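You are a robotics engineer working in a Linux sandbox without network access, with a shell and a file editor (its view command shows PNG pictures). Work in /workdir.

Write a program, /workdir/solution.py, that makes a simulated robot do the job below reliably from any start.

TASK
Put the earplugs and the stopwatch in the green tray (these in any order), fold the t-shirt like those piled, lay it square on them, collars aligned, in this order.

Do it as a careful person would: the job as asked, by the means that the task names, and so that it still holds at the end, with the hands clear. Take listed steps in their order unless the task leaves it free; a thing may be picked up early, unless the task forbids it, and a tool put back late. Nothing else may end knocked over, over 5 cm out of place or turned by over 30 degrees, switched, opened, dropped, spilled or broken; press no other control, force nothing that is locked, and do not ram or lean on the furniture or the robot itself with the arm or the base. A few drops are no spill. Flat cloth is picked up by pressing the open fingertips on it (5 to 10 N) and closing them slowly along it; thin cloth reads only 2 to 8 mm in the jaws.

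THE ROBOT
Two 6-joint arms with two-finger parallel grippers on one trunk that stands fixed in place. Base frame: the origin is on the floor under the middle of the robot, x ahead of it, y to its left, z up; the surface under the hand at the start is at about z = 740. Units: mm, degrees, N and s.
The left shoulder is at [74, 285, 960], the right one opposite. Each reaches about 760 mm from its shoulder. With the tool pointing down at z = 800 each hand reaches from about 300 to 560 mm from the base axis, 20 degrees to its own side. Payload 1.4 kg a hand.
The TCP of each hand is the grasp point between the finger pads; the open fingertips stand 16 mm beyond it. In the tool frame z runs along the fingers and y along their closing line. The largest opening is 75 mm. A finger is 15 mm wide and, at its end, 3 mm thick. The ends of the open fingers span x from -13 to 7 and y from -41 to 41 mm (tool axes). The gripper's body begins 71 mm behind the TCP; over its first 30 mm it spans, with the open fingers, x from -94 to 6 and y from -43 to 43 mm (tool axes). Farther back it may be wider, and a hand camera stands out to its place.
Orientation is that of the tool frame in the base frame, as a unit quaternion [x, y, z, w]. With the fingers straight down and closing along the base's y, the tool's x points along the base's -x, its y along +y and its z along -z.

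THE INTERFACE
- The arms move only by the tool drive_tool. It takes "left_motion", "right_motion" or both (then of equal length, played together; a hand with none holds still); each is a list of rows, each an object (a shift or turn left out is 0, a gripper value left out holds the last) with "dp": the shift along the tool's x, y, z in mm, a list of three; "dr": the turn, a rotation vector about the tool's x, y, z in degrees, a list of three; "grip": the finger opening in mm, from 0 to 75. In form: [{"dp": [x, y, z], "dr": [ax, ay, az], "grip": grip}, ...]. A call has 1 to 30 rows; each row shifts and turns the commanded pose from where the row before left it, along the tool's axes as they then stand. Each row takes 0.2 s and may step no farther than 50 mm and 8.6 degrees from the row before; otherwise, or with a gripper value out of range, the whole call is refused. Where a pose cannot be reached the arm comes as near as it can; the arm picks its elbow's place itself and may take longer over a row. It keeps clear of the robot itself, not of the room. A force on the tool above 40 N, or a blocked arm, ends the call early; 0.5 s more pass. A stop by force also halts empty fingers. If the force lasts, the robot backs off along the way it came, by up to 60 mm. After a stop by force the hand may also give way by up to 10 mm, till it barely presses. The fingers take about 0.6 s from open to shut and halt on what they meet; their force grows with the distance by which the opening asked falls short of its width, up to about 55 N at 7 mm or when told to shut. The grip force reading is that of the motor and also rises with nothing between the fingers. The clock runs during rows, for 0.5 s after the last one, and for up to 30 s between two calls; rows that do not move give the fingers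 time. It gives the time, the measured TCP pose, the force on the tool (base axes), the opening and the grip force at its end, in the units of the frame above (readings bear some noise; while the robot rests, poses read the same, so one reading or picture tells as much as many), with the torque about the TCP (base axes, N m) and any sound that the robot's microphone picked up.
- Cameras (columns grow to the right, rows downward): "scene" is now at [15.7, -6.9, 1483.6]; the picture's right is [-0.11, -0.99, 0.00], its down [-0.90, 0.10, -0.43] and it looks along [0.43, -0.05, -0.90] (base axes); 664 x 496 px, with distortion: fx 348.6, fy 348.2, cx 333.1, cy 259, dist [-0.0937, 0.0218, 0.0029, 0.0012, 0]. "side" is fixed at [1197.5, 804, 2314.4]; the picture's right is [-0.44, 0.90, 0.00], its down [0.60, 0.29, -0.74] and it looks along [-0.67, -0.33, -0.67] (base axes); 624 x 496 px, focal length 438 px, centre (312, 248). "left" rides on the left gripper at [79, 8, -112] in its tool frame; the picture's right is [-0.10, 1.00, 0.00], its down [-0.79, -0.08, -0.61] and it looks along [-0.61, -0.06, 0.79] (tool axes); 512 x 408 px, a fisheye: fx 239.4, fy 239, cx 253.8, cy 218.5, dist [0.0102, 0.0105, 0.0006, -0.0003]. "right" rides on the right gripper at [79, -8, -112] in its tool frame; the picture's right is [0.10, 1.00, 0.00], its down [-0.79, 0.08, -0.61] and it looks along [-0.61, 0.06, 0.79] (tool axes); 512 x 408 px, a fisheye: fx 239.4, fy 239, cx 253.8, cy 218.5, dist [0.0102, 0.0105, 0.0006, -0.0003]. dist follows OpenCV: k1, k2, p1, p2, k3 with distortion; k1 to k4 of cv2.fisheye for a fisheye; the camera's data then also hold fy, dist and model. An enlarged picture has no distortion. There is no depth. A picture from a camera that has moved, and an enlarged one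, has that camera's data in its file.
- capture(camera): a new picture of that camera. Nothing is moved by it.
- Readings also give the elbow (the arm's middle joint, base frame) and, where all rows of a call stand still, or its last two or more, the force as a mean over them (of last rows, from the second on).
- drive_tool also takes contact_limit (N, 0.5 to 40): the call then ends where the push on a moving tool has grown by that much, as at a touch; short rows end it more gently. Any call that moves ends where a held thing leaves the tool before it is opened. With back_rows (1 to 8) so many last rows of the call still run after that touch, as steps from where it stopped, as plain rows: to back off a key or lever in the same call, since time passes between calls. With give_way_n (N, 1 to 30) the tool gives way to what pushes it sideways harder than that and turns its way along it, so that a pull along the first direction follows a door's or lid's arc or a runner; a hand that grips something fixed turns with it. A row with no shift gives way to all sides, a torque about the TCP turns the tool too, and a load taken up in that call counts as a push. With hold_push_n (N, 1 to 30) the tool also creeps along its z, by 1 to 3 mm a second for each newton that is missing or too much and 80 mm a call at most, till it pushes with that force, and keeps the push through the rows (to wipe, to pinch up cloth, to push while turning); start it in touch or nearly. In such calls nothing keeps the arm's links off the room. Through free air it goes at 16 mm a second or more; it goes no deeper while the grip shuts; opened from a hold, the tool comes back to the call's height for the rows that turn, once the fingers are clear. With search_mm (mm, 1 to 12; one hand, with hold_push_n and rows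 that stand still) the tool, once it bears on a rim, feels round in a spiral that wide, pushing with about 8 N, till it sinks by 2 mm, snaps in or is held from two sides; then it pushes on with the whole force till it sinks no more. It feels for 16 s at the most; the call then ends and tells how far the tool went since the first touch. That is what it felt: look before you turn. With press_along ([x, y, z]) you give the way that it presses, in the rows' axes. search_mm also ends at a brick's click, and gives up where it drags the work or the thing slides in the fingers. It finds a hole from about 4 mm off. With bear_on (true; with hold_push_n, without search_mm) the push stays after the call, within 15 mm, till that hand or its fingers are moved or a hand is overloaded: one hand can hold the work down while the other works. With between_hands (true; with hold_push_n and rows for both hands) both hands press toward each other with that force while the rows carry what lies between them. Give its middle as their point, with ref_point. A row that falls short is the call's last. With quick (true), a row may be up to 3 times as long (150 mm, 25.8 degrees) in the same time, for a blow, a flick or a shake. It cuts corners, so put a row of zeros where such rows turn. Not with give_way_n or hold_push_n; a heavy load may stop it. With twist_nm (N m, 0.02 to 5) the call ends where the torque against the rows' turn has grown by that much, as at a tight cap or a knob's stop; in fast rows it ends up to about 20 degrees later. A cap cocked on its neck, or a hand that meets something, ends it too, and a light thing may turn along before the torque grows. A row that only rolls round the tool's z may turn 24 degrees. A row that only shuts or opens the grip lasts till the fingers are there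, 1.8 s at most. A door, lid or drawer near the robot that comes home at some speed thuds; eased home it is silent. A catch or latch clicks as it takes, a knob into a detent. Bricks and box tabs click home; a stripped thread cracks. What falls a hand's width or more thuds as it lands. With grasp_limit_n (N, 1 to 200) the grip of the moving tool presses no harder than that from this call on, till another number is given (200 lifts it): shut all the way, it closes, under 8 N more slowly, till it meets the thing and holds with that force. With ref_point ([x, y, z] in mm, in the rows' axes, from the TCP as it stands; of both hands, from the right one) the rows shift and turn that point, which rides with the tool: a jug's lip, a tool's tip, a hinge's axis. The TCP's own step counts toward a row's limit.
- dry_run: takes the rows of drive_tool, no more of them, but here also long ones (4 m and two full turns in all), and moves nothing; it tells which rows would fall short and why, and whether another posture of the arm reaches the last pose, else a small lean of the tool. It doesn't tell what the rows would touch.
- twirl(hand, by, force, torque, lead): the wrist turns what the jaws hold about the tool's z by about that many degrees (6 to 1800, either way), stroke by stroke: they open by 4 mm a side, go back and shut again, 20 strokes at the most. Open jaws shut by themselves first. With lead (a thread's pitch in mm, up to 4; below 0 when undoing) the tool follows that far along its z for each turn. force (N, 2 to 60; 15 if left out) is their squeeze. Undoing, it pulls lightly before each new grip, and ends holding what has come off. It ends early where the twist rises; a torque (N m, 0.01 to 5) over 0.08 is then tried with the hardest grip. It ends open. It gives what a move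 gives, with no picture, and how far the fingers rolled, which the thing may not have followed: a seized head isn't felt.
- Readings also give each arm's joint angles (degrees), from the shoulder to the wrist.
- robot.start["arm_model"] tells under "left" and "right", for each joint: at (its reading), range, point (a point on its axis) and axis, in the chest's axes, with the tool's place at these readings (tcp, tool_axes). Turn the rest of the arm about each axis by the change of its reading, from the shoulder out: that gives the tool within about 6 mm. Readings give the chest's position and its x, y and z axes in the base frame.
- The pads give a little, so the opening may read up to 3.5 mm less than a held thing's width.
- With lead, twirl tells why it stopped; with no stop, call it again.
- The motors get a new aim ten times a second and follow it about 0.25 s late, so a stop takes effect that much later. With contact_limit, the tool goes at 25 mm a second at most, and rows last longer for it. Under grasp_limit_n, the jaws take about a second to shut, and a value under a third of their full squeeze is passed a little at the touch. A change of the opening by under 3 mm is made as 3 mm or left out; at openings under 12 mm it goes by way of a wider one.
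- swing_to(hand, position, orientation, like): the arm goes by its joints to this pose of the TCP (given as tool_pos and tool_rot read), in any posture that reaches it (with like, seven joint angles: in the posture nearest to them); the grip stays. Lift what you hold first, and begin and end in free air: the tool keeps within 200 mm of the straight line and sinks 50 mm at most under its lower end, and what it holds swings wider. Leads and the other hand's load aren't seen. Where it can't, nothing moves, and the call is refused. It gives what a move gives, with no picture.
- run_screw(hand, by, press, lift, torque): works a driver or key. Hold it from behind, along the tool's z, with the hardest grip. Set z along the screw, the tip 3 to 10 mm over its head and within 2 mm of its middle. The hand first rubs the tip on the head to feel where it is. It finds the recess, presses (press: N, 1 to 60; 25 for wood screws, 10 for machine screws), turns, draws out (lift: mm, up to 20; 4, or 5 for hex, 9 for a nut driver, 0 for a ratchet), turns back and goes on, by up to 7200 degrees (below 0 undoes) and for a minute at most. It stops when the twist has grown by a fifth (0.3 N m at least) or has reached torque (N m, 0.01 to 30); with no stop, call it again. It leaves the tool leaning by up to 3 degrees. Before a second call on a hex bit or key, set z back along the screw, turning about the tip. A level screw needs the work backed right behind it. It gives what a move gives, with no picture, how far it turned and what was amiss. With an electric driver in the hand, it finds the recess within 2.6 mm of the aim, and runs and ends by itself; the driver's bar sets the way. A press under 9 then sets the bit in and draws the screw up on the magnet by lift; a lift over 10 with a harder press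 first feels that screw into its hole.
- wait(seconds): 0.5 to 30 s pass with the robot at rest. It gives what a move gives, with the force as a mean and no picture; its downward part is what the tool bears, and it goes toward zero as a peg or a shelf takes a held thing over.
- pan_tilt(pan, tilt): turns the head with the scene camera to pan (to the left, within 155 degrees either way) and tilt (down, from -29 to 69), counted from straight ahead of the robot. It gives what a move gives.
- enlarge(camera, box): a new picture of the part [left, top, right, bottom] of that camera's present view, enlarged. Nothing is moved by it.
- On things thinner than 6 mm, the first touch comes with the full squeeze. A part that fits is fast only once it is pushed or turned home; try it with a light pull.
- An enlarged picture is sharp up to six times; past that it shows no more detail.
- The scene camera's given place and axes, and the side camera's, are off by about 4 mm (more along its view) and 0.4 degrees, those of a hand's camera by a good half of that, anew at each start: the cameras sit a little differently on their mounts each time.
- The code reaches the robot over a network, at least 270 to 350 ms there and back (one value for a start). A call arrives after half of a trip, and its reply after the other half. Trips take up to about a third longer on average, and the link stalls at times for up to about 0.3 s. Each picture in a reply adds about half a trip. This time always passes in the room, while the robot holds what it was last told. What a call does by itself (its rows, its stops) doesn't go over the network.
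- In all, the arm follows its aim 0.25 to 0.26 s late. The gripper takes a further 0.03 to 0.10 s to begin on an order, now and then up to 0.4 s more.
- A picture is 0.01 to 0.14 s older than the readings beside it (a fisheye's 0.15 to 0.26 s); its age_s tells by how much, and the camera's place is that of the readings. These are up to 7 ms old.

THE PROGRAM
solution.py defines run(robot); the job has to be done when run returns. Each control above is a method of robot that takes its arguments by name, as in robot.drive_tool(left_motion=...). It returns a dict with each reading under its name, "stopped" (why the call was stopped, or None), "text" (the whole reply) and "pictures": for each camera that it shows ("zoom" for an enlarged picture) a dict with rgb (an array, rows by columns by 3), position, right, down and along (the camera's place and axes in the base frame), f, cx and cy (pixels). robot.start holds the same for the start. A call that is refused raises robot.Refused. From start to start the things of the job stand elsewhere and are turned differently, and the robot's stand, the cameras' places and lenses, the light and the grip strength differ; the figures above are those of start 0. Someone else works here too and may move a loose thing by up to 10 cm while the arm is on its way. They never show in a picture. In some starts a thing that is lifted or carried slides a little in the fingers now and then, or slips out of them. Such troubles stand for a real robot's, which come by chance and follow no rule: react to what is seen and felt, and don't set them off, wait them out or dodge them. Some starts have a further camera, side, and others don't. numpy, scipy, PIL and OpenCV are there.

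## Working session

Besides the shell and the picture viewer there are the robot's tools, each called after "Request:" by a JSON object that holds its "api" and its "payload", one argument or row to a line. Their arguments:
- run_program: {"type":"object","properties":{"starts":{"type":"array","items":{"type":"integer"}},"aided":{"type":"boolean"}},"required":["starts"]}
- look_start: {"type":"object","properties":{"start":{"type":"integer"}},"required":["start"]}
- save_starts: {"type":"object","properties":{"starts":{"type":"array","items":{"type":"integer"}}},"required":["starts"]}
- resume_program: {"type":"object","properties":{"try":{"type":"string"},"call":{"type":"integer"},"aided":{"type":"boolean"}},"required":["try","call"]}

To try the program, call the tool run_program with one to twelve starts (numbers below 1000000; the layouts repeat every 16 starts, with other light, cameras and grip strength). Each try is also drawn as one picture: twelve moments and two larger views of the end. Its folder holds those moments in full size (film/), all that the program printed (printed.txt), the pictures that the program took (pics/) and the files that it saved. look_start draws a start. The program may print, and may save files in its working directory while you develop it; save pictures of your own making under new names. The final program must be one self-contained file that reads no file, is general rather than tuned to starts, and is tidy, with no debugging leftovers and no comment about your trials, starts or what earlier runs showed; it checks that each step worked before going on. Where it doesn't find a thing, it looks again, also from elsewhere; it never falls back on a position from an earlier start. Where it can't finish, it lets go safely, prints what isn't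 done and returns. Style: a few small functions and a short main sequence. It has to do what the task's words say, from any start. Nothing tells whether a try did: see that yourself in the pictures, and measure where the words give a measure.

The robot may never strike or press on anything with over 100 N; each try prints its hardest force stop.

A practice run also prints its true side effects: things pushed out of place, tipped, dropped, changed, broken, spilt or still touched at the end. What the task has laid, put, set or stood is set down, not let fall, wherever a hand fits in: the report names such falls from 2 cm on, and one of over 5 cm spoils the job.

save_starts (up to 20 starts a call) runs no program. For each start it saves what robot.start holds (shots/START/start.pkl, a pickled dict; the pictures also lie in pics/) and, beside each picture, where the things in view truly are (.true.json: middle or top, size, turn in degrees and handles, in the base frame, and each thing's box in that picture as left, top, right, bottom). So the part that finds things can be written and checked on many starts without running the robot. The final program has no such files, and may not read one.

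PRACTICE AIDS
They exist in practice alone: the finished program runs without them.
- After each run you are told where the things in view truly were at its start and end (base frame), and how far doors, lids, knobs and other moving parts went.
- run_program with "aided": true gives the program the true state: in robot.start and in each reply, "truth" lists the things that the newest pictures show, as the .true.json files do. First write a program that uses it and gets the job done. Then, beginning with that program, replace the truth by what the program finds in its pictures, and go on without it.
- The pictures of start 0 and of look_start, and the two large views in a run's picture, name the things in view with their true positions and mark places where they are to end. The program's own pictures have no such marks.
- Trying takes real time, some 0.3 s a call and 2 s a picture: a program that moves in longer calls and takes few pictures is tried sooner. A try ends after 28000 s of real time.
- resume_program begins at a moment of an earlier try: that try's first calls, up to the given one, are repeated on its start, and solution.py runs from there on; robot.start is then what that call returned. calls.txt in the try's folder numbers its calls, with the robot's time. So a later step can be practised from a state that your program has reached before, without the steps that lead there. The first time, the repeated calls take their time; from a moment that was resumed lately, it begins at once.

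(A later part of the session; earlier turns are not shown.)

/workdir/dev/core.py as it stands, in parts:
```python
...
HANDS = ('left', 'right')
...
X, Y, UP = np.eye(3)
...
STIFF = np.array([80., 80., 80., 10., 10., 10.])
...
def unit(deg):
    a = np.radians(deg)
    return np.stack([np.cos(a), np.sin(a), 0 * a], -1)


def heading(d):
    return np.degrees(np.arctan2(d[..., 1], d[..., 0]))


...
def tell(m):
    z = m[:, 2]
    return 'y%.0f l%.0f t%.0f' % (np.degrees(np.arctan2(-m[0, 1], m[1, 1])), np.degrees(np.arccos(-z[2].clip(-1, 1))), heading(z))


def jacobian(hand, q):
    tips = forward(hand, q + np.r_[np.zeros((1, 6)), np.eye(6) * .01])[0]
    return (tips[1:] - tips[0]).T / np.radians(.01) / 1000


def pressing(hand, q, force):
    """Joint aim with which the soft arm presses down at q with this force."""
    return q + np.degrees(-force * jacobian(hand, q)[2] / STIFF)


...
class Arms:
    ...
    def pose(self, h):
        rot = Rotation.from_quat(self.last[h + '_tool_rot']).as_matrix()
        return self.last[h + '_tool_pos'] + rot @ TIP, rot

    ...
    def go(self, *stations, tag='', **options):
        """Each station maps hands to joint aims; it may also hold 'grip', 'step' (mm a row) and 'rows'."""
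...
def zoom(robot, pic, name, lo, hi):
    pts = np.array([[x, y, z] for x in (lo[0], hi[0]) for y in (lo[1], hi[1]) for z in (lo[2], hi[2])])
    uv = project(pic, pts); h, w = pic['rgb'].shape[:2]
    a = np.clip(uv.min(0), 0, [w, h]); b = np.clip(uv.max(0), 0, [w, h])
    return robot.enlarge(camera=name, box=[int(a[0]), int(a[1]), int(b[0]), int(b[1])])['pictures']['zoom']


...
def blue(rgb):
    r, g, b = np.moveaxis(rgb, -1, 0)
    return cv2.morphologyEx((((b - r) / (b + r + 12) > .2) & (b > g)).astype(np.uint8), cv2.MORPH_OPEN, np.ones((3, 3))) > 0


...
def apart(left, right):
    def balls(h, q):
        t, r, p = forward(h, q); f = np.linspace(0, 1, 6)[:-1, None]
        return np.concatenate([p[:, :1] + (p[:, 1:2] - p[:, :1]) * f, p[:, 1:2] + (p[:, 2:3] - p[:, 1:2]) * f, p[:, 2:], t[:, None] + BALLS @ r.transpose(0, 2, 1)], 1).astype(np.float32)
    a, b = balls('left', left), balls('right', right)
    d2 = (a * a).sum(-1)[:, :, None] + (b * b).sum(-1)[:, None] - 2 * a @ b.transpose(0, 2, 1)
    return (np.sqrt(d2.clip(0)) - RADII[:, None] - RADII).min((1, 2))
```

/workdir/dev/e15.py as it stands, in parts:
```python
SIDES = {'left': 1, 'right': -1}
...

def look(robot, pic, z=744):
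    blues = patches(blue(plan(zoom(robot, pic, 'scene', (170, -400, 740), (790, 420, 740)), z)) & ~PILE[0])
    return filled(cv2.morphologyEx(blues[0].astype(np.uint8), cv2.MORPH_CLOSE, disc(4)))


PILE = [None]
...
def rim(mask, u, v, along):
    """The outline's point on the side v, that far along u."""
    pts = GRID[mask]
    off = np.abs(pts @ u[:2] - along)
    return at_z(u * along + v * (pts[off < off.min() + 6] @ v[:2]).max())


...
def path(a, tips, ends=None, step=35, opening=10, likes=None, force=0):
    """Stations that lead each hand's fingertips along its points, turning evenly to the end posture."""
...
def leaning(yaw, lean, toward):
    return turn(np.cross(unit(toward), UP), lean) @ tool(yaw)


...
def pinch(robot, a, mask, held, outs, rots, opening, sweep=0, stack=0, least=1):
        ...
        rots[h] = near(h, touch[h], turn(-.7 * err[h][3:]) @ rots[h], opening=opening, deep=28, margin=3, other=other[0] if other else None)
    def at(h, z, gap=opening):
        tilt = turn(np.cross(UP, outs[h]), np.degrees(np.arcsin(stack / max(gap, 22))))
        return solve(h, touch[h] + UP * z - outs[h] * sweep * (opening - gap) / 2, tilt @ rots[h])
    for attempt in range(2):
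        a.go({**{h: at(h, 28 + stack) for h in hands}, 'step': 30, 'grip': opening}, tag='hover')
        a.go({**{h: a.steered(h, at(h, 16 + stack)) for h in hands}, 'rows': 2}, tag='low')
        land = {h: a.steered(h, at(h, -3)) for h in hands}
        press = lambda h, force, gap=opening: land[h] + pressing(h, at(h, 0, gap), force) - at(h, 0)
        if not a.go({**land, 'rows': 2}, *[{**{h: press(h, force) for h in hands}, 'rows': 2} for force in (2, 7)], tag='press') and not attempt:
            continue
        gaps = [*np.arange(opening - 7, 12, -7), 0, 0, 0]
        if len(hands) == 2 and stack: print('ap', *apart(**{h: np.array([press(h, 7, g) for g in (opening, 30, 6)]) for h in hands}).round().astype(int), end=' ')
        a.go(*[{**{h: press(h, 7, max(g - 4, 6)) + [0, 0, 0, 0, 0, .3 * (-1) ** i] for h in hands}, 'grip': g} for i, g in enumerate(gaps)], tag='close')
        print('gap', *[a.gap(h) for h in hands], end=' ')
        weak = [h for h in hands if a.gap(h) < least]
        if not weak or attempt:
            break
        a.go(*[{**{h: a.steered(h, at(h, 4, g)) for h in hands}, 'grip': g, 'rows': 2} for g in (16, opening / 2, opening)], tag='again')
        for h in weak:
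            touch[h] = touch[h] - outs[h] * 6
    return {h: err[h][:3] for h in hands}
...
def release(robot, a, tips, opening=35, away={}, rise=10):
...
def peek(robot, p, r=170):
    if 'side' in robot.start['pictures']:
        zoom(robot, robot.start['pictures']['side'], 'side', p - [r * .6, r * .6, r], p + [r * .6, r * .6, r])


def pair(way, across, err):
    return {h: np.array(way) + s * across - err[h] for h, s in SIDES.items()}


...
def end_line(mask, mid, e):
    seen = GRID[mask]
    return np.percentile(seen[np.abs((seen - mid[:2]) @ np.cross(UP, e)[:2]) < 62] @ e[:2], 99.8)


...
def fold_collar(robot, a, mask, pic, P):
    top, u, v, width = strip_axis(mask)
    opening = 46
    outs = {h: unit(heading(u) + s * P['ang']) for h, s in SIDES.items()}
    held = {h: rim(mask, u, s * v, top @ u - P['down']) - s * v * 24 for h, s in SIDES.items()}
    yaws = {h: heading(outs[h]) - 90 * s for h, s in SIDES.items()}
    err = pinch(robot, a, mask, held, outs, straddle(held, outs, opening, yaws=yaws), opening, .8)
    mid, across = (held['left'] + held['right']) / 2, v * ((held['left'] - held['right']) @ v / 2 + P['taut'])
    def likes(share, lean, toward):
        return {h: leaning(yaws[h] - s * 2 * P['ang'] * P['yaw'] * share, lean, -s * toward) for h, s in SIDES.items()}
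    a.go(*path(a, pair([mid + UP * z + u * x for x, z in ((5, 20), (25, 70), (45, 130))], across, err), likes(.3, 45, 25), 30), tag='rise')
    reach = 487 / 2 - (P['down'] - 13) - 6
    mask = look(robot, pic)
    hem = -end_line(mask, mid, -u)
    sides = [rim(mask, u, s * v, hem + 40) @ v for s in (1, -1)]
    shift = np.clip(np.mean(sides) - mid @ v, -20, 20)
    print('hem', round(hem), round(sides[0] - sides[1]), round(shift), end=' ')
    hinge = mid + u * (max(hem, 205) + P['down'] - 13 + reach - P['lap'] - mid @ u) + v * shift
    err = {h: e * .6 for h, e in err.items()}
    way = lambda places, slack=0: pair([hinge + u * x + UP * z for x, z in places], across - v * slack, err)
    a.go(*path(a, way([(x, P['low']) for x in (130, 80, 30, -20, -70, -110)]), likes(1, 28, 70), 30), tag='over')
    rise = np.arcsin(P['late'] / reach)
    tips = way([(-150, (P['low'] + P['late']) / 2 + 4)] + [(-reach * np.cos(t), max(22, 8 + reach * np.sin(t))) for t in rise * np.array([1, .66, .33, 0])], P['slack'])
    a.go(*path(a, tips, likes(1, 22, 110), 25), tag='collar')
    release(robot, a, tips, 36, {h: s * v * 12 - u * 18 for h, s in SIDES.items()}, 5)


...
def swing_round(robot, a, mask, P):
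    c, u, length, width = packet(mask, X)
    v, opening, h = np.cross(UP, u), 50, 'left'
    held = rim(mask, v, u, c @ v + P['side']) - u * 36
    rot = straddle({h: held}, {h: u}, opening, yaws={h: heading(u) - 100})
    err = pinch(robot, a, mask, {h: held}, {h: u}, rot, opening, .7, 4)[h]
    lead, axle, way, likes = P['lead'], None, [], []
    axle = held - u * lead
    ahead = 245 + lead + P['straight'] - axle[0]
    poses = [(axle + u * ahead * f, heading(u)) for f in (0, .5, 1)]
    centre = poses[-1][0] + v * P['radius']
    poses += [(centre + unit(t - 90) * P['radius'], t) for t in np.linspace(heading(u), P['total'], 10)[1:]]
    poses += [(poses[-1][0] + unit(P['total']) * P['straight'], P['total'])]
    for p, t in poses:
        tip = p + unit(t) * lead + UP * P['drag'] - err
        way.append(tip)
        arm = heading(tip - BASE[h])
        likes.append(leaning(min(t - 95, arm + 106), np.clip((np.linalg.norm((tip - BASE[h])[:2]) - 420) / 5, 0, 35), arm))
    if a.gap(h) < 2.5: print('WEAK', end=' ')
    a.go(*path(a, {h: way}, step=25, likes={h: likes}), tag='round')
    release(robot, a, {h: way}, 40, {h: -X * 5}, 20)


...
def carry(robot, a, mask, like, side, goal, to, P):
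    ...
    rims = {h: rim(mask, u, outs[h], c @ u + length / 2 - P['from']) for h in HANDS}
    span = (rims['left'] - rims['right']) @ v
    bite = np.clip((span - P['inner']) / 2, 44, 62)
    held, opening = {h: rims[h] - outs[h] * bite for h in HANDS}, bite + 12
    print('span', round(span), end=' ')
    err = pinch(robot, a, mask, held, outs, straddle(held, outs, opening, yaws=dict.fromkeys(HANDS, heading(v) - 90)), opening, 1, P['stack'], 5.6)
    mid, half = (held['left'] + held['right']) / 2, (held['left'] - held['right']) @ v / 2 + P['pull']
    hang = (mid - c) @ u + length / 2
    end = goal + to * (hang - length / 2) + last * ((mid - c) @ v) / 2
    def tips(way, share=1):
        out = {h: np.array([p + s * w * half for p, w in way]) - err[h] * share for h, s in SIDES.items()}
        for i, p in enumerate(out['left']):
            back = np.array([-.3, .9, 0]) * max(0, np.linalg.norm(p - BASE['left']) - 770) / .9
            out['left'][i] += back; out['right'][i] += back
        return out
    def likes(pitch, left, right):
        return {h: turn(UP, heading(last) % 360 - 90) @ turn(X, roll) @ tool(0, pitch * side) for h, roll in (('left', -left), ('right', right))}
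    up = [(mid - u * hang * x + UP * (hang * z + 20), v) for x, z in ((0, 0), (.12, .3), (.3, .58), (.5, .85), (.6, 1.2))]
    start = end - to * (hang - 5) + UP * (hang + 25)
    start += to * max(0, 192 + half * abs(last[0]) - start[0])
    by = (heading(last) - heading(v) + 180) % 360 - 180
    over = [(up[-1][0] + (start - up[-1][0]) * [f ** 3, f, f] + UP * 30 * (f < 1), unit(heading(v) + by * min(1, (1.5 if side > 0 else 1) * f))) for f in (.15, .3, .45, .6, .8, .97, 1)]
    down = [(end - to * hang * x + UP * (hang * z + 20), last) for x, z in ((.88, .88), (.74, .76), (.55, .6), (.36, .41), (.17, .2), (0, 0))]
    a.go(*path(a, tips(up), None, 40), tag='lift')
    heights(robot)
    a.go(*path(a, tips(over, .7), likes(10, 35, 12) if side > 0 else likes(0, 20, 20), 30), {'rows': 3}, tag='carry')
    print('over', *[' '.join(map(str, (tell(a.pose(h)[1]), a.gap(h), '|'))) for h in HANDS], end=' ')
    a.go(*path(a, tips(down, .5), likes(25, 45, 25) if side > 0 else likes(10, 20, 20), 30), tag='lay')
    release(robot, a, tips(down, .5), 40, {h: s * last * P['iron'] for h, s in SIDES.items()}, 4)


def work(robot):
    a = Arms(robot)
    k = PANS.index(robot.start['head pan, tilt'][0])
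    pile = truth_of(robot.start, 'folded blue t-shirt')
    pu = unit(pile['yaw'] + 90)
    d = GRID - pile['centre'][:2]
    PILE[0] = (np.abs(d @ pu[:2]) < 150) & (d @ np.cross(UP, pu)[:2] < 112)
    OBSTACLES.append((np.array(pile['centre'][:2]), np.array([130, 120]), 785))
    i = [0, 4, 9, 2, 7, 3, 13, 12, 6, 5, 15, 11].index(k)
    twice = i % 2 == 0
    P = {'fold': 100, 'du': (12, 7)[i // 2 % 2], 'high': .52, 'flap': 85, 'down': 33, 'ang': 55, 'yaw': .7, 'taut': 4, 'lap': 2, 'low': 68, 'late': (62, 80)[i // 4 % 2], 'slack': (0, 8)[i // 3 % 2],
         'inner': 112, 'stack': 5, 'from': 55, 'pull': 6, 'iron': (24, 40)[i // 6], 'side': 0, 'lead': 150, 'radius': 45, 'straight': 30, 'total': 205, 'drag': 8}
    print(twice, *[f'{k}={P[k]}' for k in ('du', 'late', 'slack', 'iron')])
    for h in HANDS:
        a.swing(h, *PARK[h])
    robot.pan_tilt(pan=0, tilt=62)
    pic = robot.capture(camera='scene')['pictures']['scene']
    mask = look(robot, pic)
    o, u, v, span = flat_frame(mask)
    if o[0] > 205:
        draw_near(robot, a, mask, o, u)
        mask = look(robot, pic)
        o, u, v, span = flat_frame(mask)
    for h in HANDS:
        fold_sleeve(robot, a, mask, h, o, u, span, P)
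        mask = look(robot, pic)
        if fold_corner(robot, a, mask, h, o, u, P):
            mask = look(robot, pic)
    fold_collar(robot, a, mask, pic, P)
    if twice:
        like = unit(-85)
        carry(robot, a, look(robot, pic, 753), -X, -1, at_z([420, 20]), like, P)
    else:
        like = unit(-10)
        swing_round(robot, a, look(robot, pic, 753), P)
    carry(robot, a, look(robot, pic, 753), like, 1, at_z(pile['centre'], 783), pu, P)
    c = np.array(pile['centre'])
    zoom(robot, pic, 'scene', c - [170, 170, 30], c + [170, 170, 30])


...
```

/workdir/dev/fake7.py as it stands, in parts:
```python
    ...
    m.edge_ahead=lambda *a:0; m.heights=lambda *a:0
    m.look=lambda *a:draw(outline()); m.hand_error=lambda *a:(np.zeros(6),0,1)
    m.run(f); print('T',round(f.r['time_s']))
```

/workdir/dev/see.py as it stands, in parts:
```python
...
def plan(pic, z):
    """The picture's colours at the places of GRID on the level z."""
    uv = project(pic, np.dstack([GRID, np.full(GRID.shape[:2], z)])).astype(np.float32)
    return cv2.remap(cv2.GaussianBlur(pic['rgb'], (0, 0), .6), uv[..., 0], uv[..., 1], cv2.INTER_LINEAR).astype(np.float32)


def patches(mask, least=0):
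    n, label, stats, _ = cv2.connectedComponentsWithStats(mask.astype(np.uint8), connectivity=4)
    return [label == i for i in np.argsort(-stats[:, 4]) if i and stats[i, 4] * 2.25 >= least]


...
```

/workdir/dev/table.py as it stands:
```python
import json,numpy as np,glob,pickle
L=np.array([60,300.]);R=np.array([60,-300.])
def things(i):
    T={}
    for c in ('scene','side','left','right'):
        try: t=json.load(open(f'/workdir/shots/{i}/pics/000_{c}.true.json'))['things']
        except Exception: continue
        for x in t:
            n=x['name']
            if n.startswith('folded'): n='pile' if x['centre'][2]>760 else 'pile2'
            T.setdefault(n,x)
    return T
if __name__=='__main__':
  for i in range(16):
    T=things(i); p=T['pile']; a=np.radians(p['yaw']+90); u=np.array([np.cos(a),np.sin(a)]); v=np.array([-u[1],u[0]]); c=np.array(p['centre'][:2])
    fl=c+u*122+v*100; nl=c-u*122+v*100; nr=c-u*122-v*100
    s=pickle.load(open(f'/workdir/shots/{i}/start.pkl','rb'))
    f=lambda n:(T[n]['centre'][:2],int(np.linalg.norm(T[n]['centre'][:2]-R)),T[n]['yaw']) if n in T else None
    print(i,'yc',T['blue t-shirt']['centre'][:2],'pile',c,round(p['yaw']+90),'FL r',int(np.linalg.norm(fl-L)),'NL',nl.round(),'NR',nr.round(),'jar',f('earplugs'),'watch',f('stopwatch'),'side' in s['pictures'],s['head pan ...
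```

View /workdir/view/p.png

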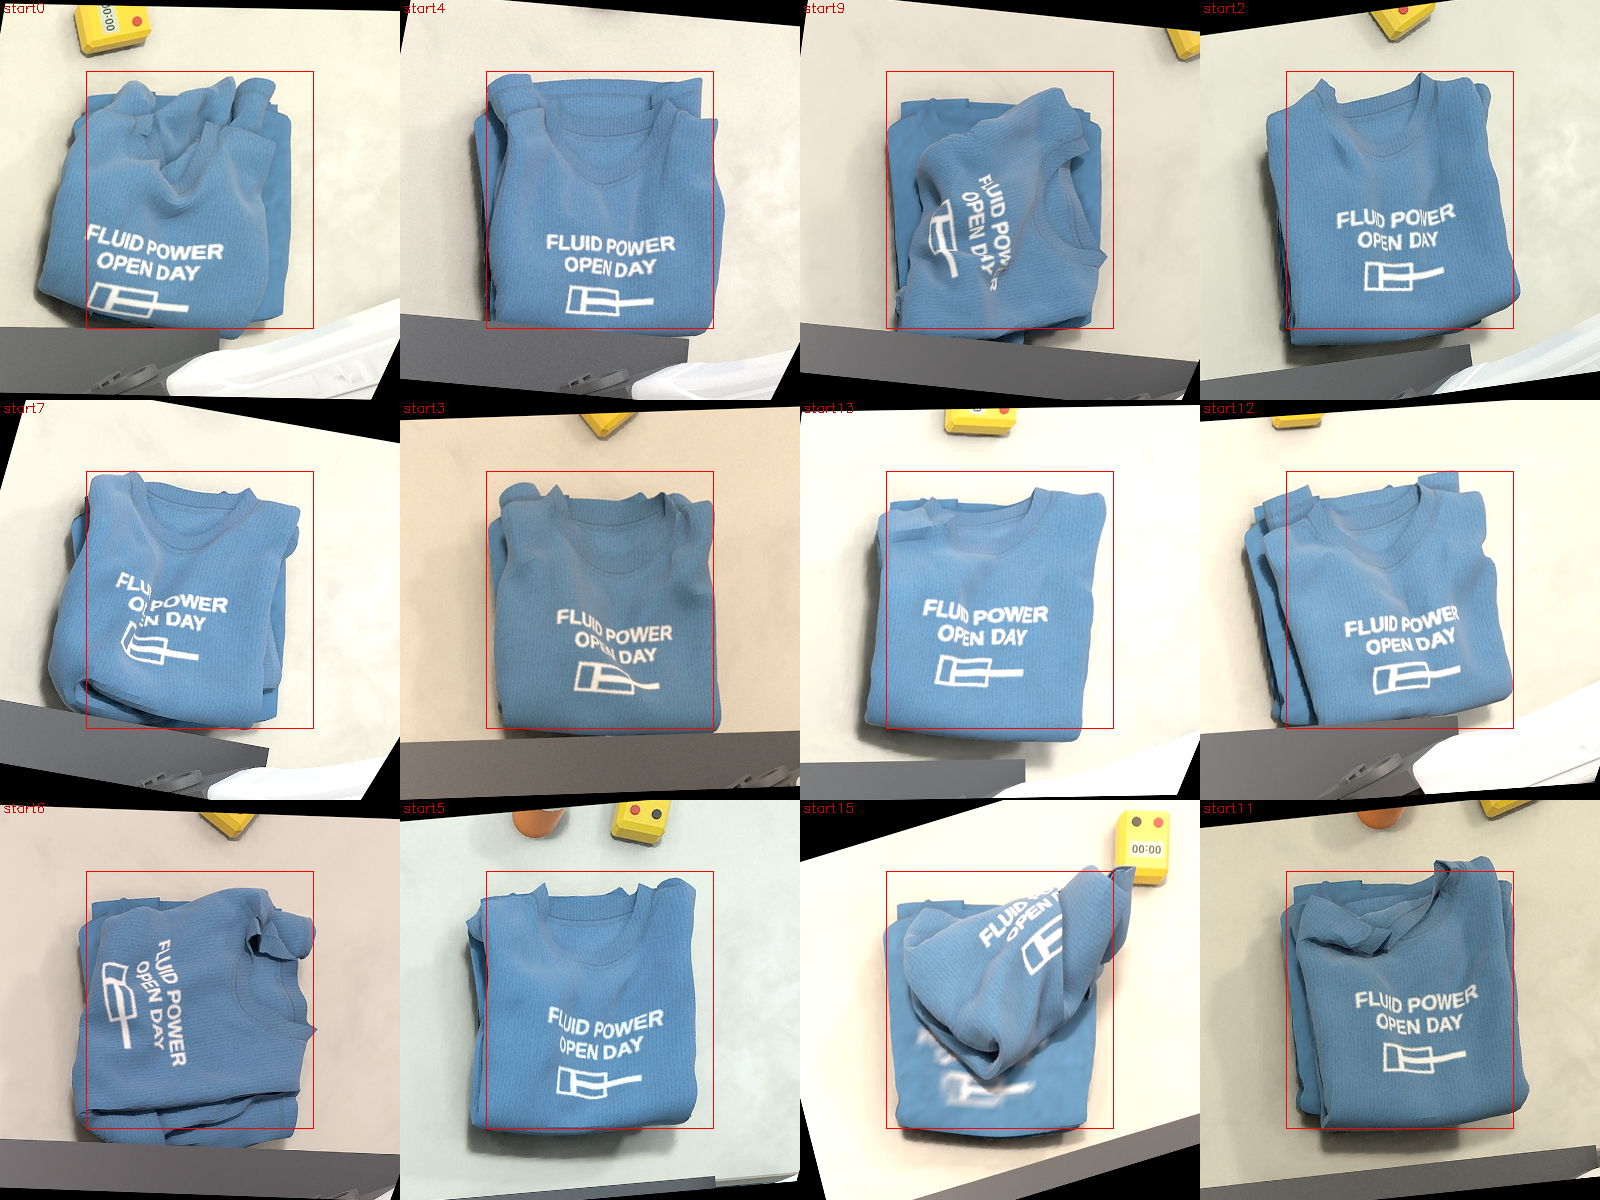

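View /workdir/view/a.png

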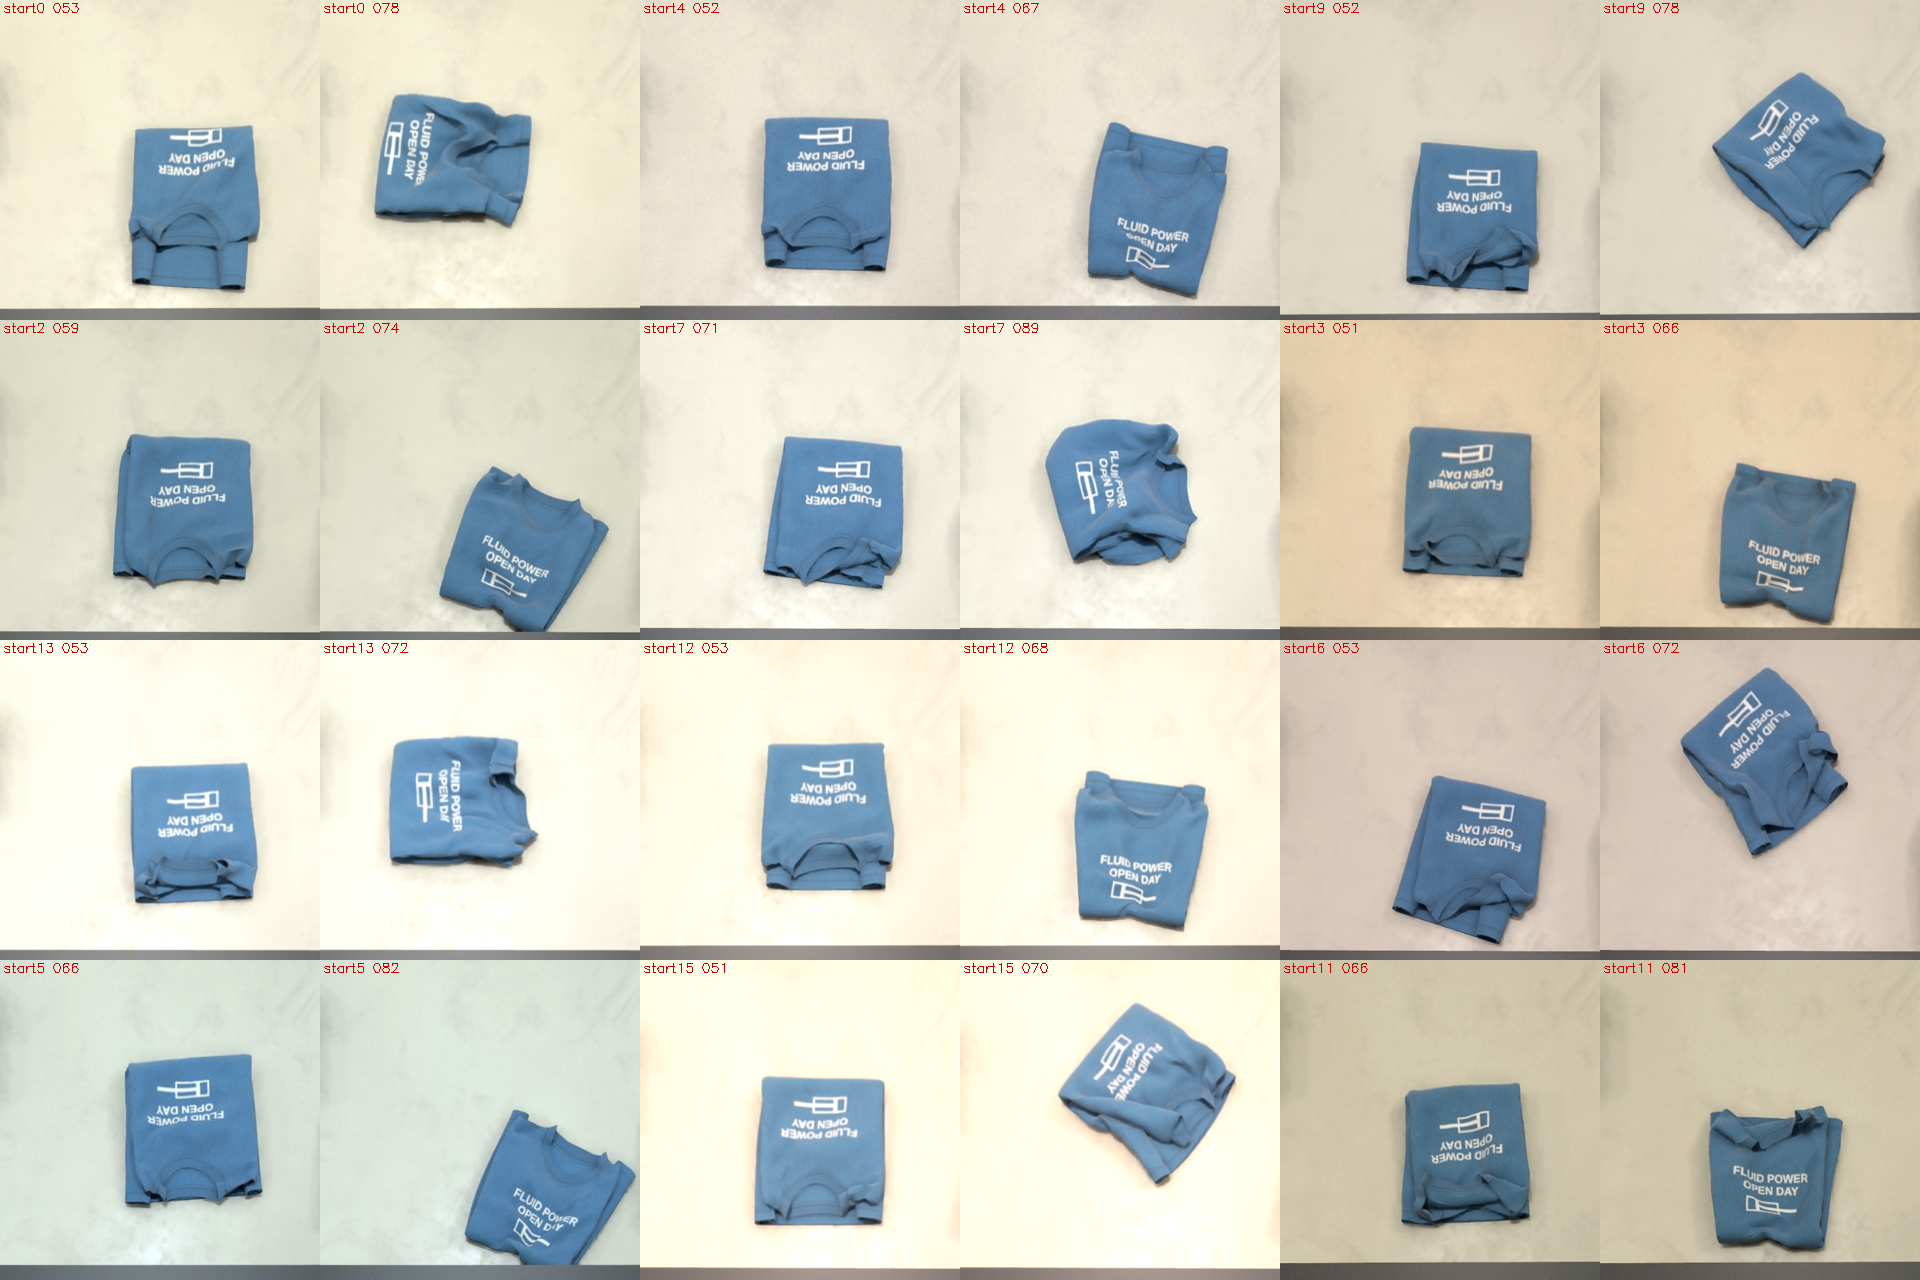

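```bash
cd /workdir/dev; python - <<'E'
s=open('e15.py').read()
def rep(a,b):
    global s
    assert s.count(a)==1,(s.count(a),a)
    s=s.replace(a,b)
rep('''def look(robot, pic, z=744):
    blues = patches(blue(plan(zoom(robot, pic, 'scene', (170, -400, 740), (790, 420, 740)), z)) & ~PILE[0])
''','''def look(robot, pic, z=744, whole=True):
    blues = patches(blue(plan(zoom(robot, pic, 'scene', (170, -400, 740), (790, 420, 740)), z)) & ~PILE[0], 300)
    if not whole:
        return np.any(blues, 0)
''')
rep("gaps = [*np.arange(opening - 7, 12, -7), 0, 0, 0]","gaps = [*np.linspace(opening, 13, int(opening / 7) + 1)[1:], 0, 0, 0]")
rep("press = lambda h, force, gap=opening: land[h] + pressing(h, at(h, 0, gap), force) - at(h, 0)",
    "soft = {h: 1000 * (jacobian(h, at(h, 0))[2] ** 2 / STIFF).sum() for h in hands}\n        press = lambda h, force, gap=opening: land[h] + pressing(h, at(h, 0, gap), min(force, 56 / soft[h])) - at(h, 0)")
rep("for force in (2, 7)], tag='press')","for force in (3, 8)], {'rows': 1}, tag='press')")
rep("        if len(hands) == 2 and stack: print('ap', *apart(**{h: np.array([press(h, 7, g) for g in (opening, 30, 6)]) for h in hands}).round().astype(int), end=' ')\n","")
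rep("press(h, 7, max(g - 4, 6))","press(h, 8, max(g - 4, 6))")
i,j=s.index("    def likes(share, lean, toward):"),s.index("    release(robot, a, tips, 36, {h: s * v * 12")
s=s[:i]+'''    def likes(yaw, lean, toward):
        return {h: leaning(heading(u) - s * yaw, lean, heading(u) - s * toward) for h, s in SIDES.items()}
    first, second, third = {0: ((65, 55, 60), (105, 62, 90), (112, 46, 100)), 1: ((65, 58, 25), (110, 60, 40), (115, 50, 55)), 2: ((75, 55, 45), (130, 55, 70), (140, 45, 80))}[P['pose']]
    a.go(*path(a, pair([mid + UP * z + u * x for x, z in ((5, 20), (25, 70), (45, 125))], across, err), likes(*first), 30), tag='rise')
    reach = 487 / 2 - (P['down'] - 13) - 6
    mask = look(robot, pic, whole=False)
    hem = -end_line(mask, mid, -u)
    sides = [rim(mask, u, s * v, hem + 40) @ v for s in (1, -1)]
    shift = np.clip(np.mean(sides) - mid @ v, -20, 20)
    print('hem', round(hem), round(sides[0] - sides[1]), round(shift), end=' ')
    err = {h: e * .6 for h, e in err.items()}
    def way(places):
        hinge = mid + u * (max(hem, 215) + P['down'] - 13 + reach - P['lap'] - mid @ u) + v * shift
        return pair([hinge + u * x + UP * z for x, z in places], across, err)
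    rise = np.arcsin(P['late'] / reach)
    a.go(*path(a, way([(130, 85), (80, 75), (30, 72), (-20, 75)]), likes(*second), 30), tag='over')
    print(*[tell(a.pose(h)[1]) for h in HANDS], end=' ')
    peek(robot, mid - u * 160)
    a.go(*path(a, way([(-70, 85), (-115, P['late'] + 2), (-155, P['late'] + 8), (-reach * np.cos(rise), P['late'] + 8)]), likes(*third), 30), tag='over')
    slid = hem + end_line(look(robot, pic, whole=False), mid, -u)
    print('slid', round(slid), end=' ')
    hem -= np.clip(slid, 0, 50)
    tips = way([(-reach * np.cos(t), max(24, 8 + reach * np.sin(t))) for t in rise * np.array([1.1 if slid > 8 else .9, .66, .33, 0])])
    a.go(*path(a, tips, likes(*third), 25), tag='collar')
    print(*[tell(a.pose(h)[1]) for h in HANDS], end=' ')
'''+s[j:]
rep("end = goal + to * (hang - length / 2)","end = goal + to * (hang - length / 2 + 8)")
rep("            out['left'][i] += back; out['right'][i] += back\n","            out['left'][i] += back + UP * 12; out['right'][i] += back\n")
rep("    a.go(*path(a, tips(up), None, 40), tag='lift')","    a.go(*path(a, {h: p - UP * 12 * (h == 'left') for h, p in tips(up).items()}, None, 40), tag='lift')")
rep("+ unit(P['total']) * P['straight'], P['total'])]","+ unit(P['total']) * P['straight'] + Y * 10, P['total'])]")
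rep("ahead = 245 + lead","ahead = 258 + lead")
i,j=s.index("    twice = i % 2 == 0"),s.index("    for h in HANDS:\n        a.swing")
s=s[:i]+'''    P = {'fold': 101, 'du': 11, 'high': .52, 'flap': 85, 'down': 33, 'ang': 55, 'pose': i % 3, 'taut': (4, 9)[i // 3 % 2], 'lap': 2, 'late': 88,
         'inner': 114, 'stack': 5, 'from': (52, 64)[i % 2], 'pull': 6, 'iron': (30, 45)[i // 6], 'side': 0, 'lead': 150, 'radius': 45, 'straight': 30, 'total': 205, 'drag': 8}
    print(*[f'{k}={P[k]}' for k in ('pose', 'taut', 'from', 'iron')])
'''+s[j:]
i,j=s.index("    if twice:"),s.index("    carry(robot, a, look(robot, pic, 753), like, 1")
s=s[:i]+"    like = unit(-12)\n    swing_round(robot, a, look(robot, pic, 753), P)\n"+s[j:]
open('e16.py','w').write(s)
E
sed -i 's/m.look=lambda \*a:draw/m.look=lambda *a,**k:draw/' fake7.py
cd /workdir;  cat dev/core.py dev/see.py dev/e16.py > solution.py; cd /tmp; time python /workdir/dev/fake7.py 0 4 9 2 7 3 | grep -v "^gap\|^line 10. -*[0-9] gap"
```

```text
== 0
pose=0 taut=4 from=52 iron=30
line 103 0 strip 207 2.0 2.1 top 682 gap 4 4 hem 252 207 1 y-96 l62 t-89 y99 l63 t92 slid 0 y-106 l45 t-99 y110 l47 t103 
packet 405 -72 0 244 216 0.97 gap 4 
packet 335 -69 -11 242 212 1.0 span 211 gap 4 4 gap 4 4 over y-85 l83 t-111 4 | y-1 l11 t15 4 | 
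T 150
== 4
pose=1 taut=4 from=64 iron=30
line 104 -1 strip 206 2.0 2.0 top 684 gap 4 4 hem 253 207 0 y-93 l61 t-39 y97 l61 t43 slid 0 y-94 l40 t-69 y98 l42 t69 
packet 405 -21 1 242 211 1.0 gap 4 
packet 335 -19 -11 242 212 1.0 span 211 gap 4 4 gap 4 4 over y-1 l52 t-106 4 | y4 l15 t43 4 | 
T 146
== 9
pose=2 taut=4 from=52 iron=30
line 103 0 strip 207 2.0 2.1 top 688 gap 4 4 hem 257 207 1 y-113 l55 t-69 y118 l55 t74 slid 0 y-120 l38 t-95 y136 l43 t95 
packet 405 78 0 244 216 0.97 gap 4 
packet 335 82 -11 242 212 1.0 span 211 gap 4 4 gap 4 4 over y6 l38 t-66 4 | y5 l17 t36 4 | 
T 146
== 2
pose=0 taut=9 from=64 iron=30
line 103 0 strip 207 2.0 2.1 top 682 gap 4 4 hem 252 207 1 y-96 l62 t-89 y99 l63 t92 slid 0 y-106 l45 t-99 y111 l38 t104 
packet 405 -72 0 244 216 0.97 gap 4 
packet 335 -69 -11 242 212 1.0 span 211 gap 4 4 gap 4 4 over y-12 l60 t-100 4 | y-8 l15 t40 4 | 
T 149
== 7
pose=1 taut=9 from=52 iron=30
line 104 -1 strip 206 2.0 2.0 top 684 gap 4 4 hem 253 207 0 y-93 l61 t-39 y97 l61 t43 slid 0 y-93 l39 t-66 y98 l42 t70 
packet 405 -21 1 242 211 1.0 gap 4 
packet 335 -19 -11 242 212 1.0 span 211 gap 4 4 gap 4 4 over y-3 l57 t-107 4 | y9 l15 t32 4 | 
T 147
== 3
pose=2 taut=9 from=64 iron=30
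line 103 0 strip 207 2.0 2.1 top 688 gap 4 4 hem 257 207 1 y-112 l55 t-68 y118 l55 t74 slid 0 y-118 l41 t-93 y134 l45 t96 
packet 405 78 0 244 216 0.97 gap 4 
packet 335 82 -11 242 212 1.0 span 211 gap 4 4 gap 4 4 over y-2 l38 t-74 4 | y-2 l16 t50 4 | 
T 146
real	1m15.468s
user	1m9.887s
sys	0m2.270s
```

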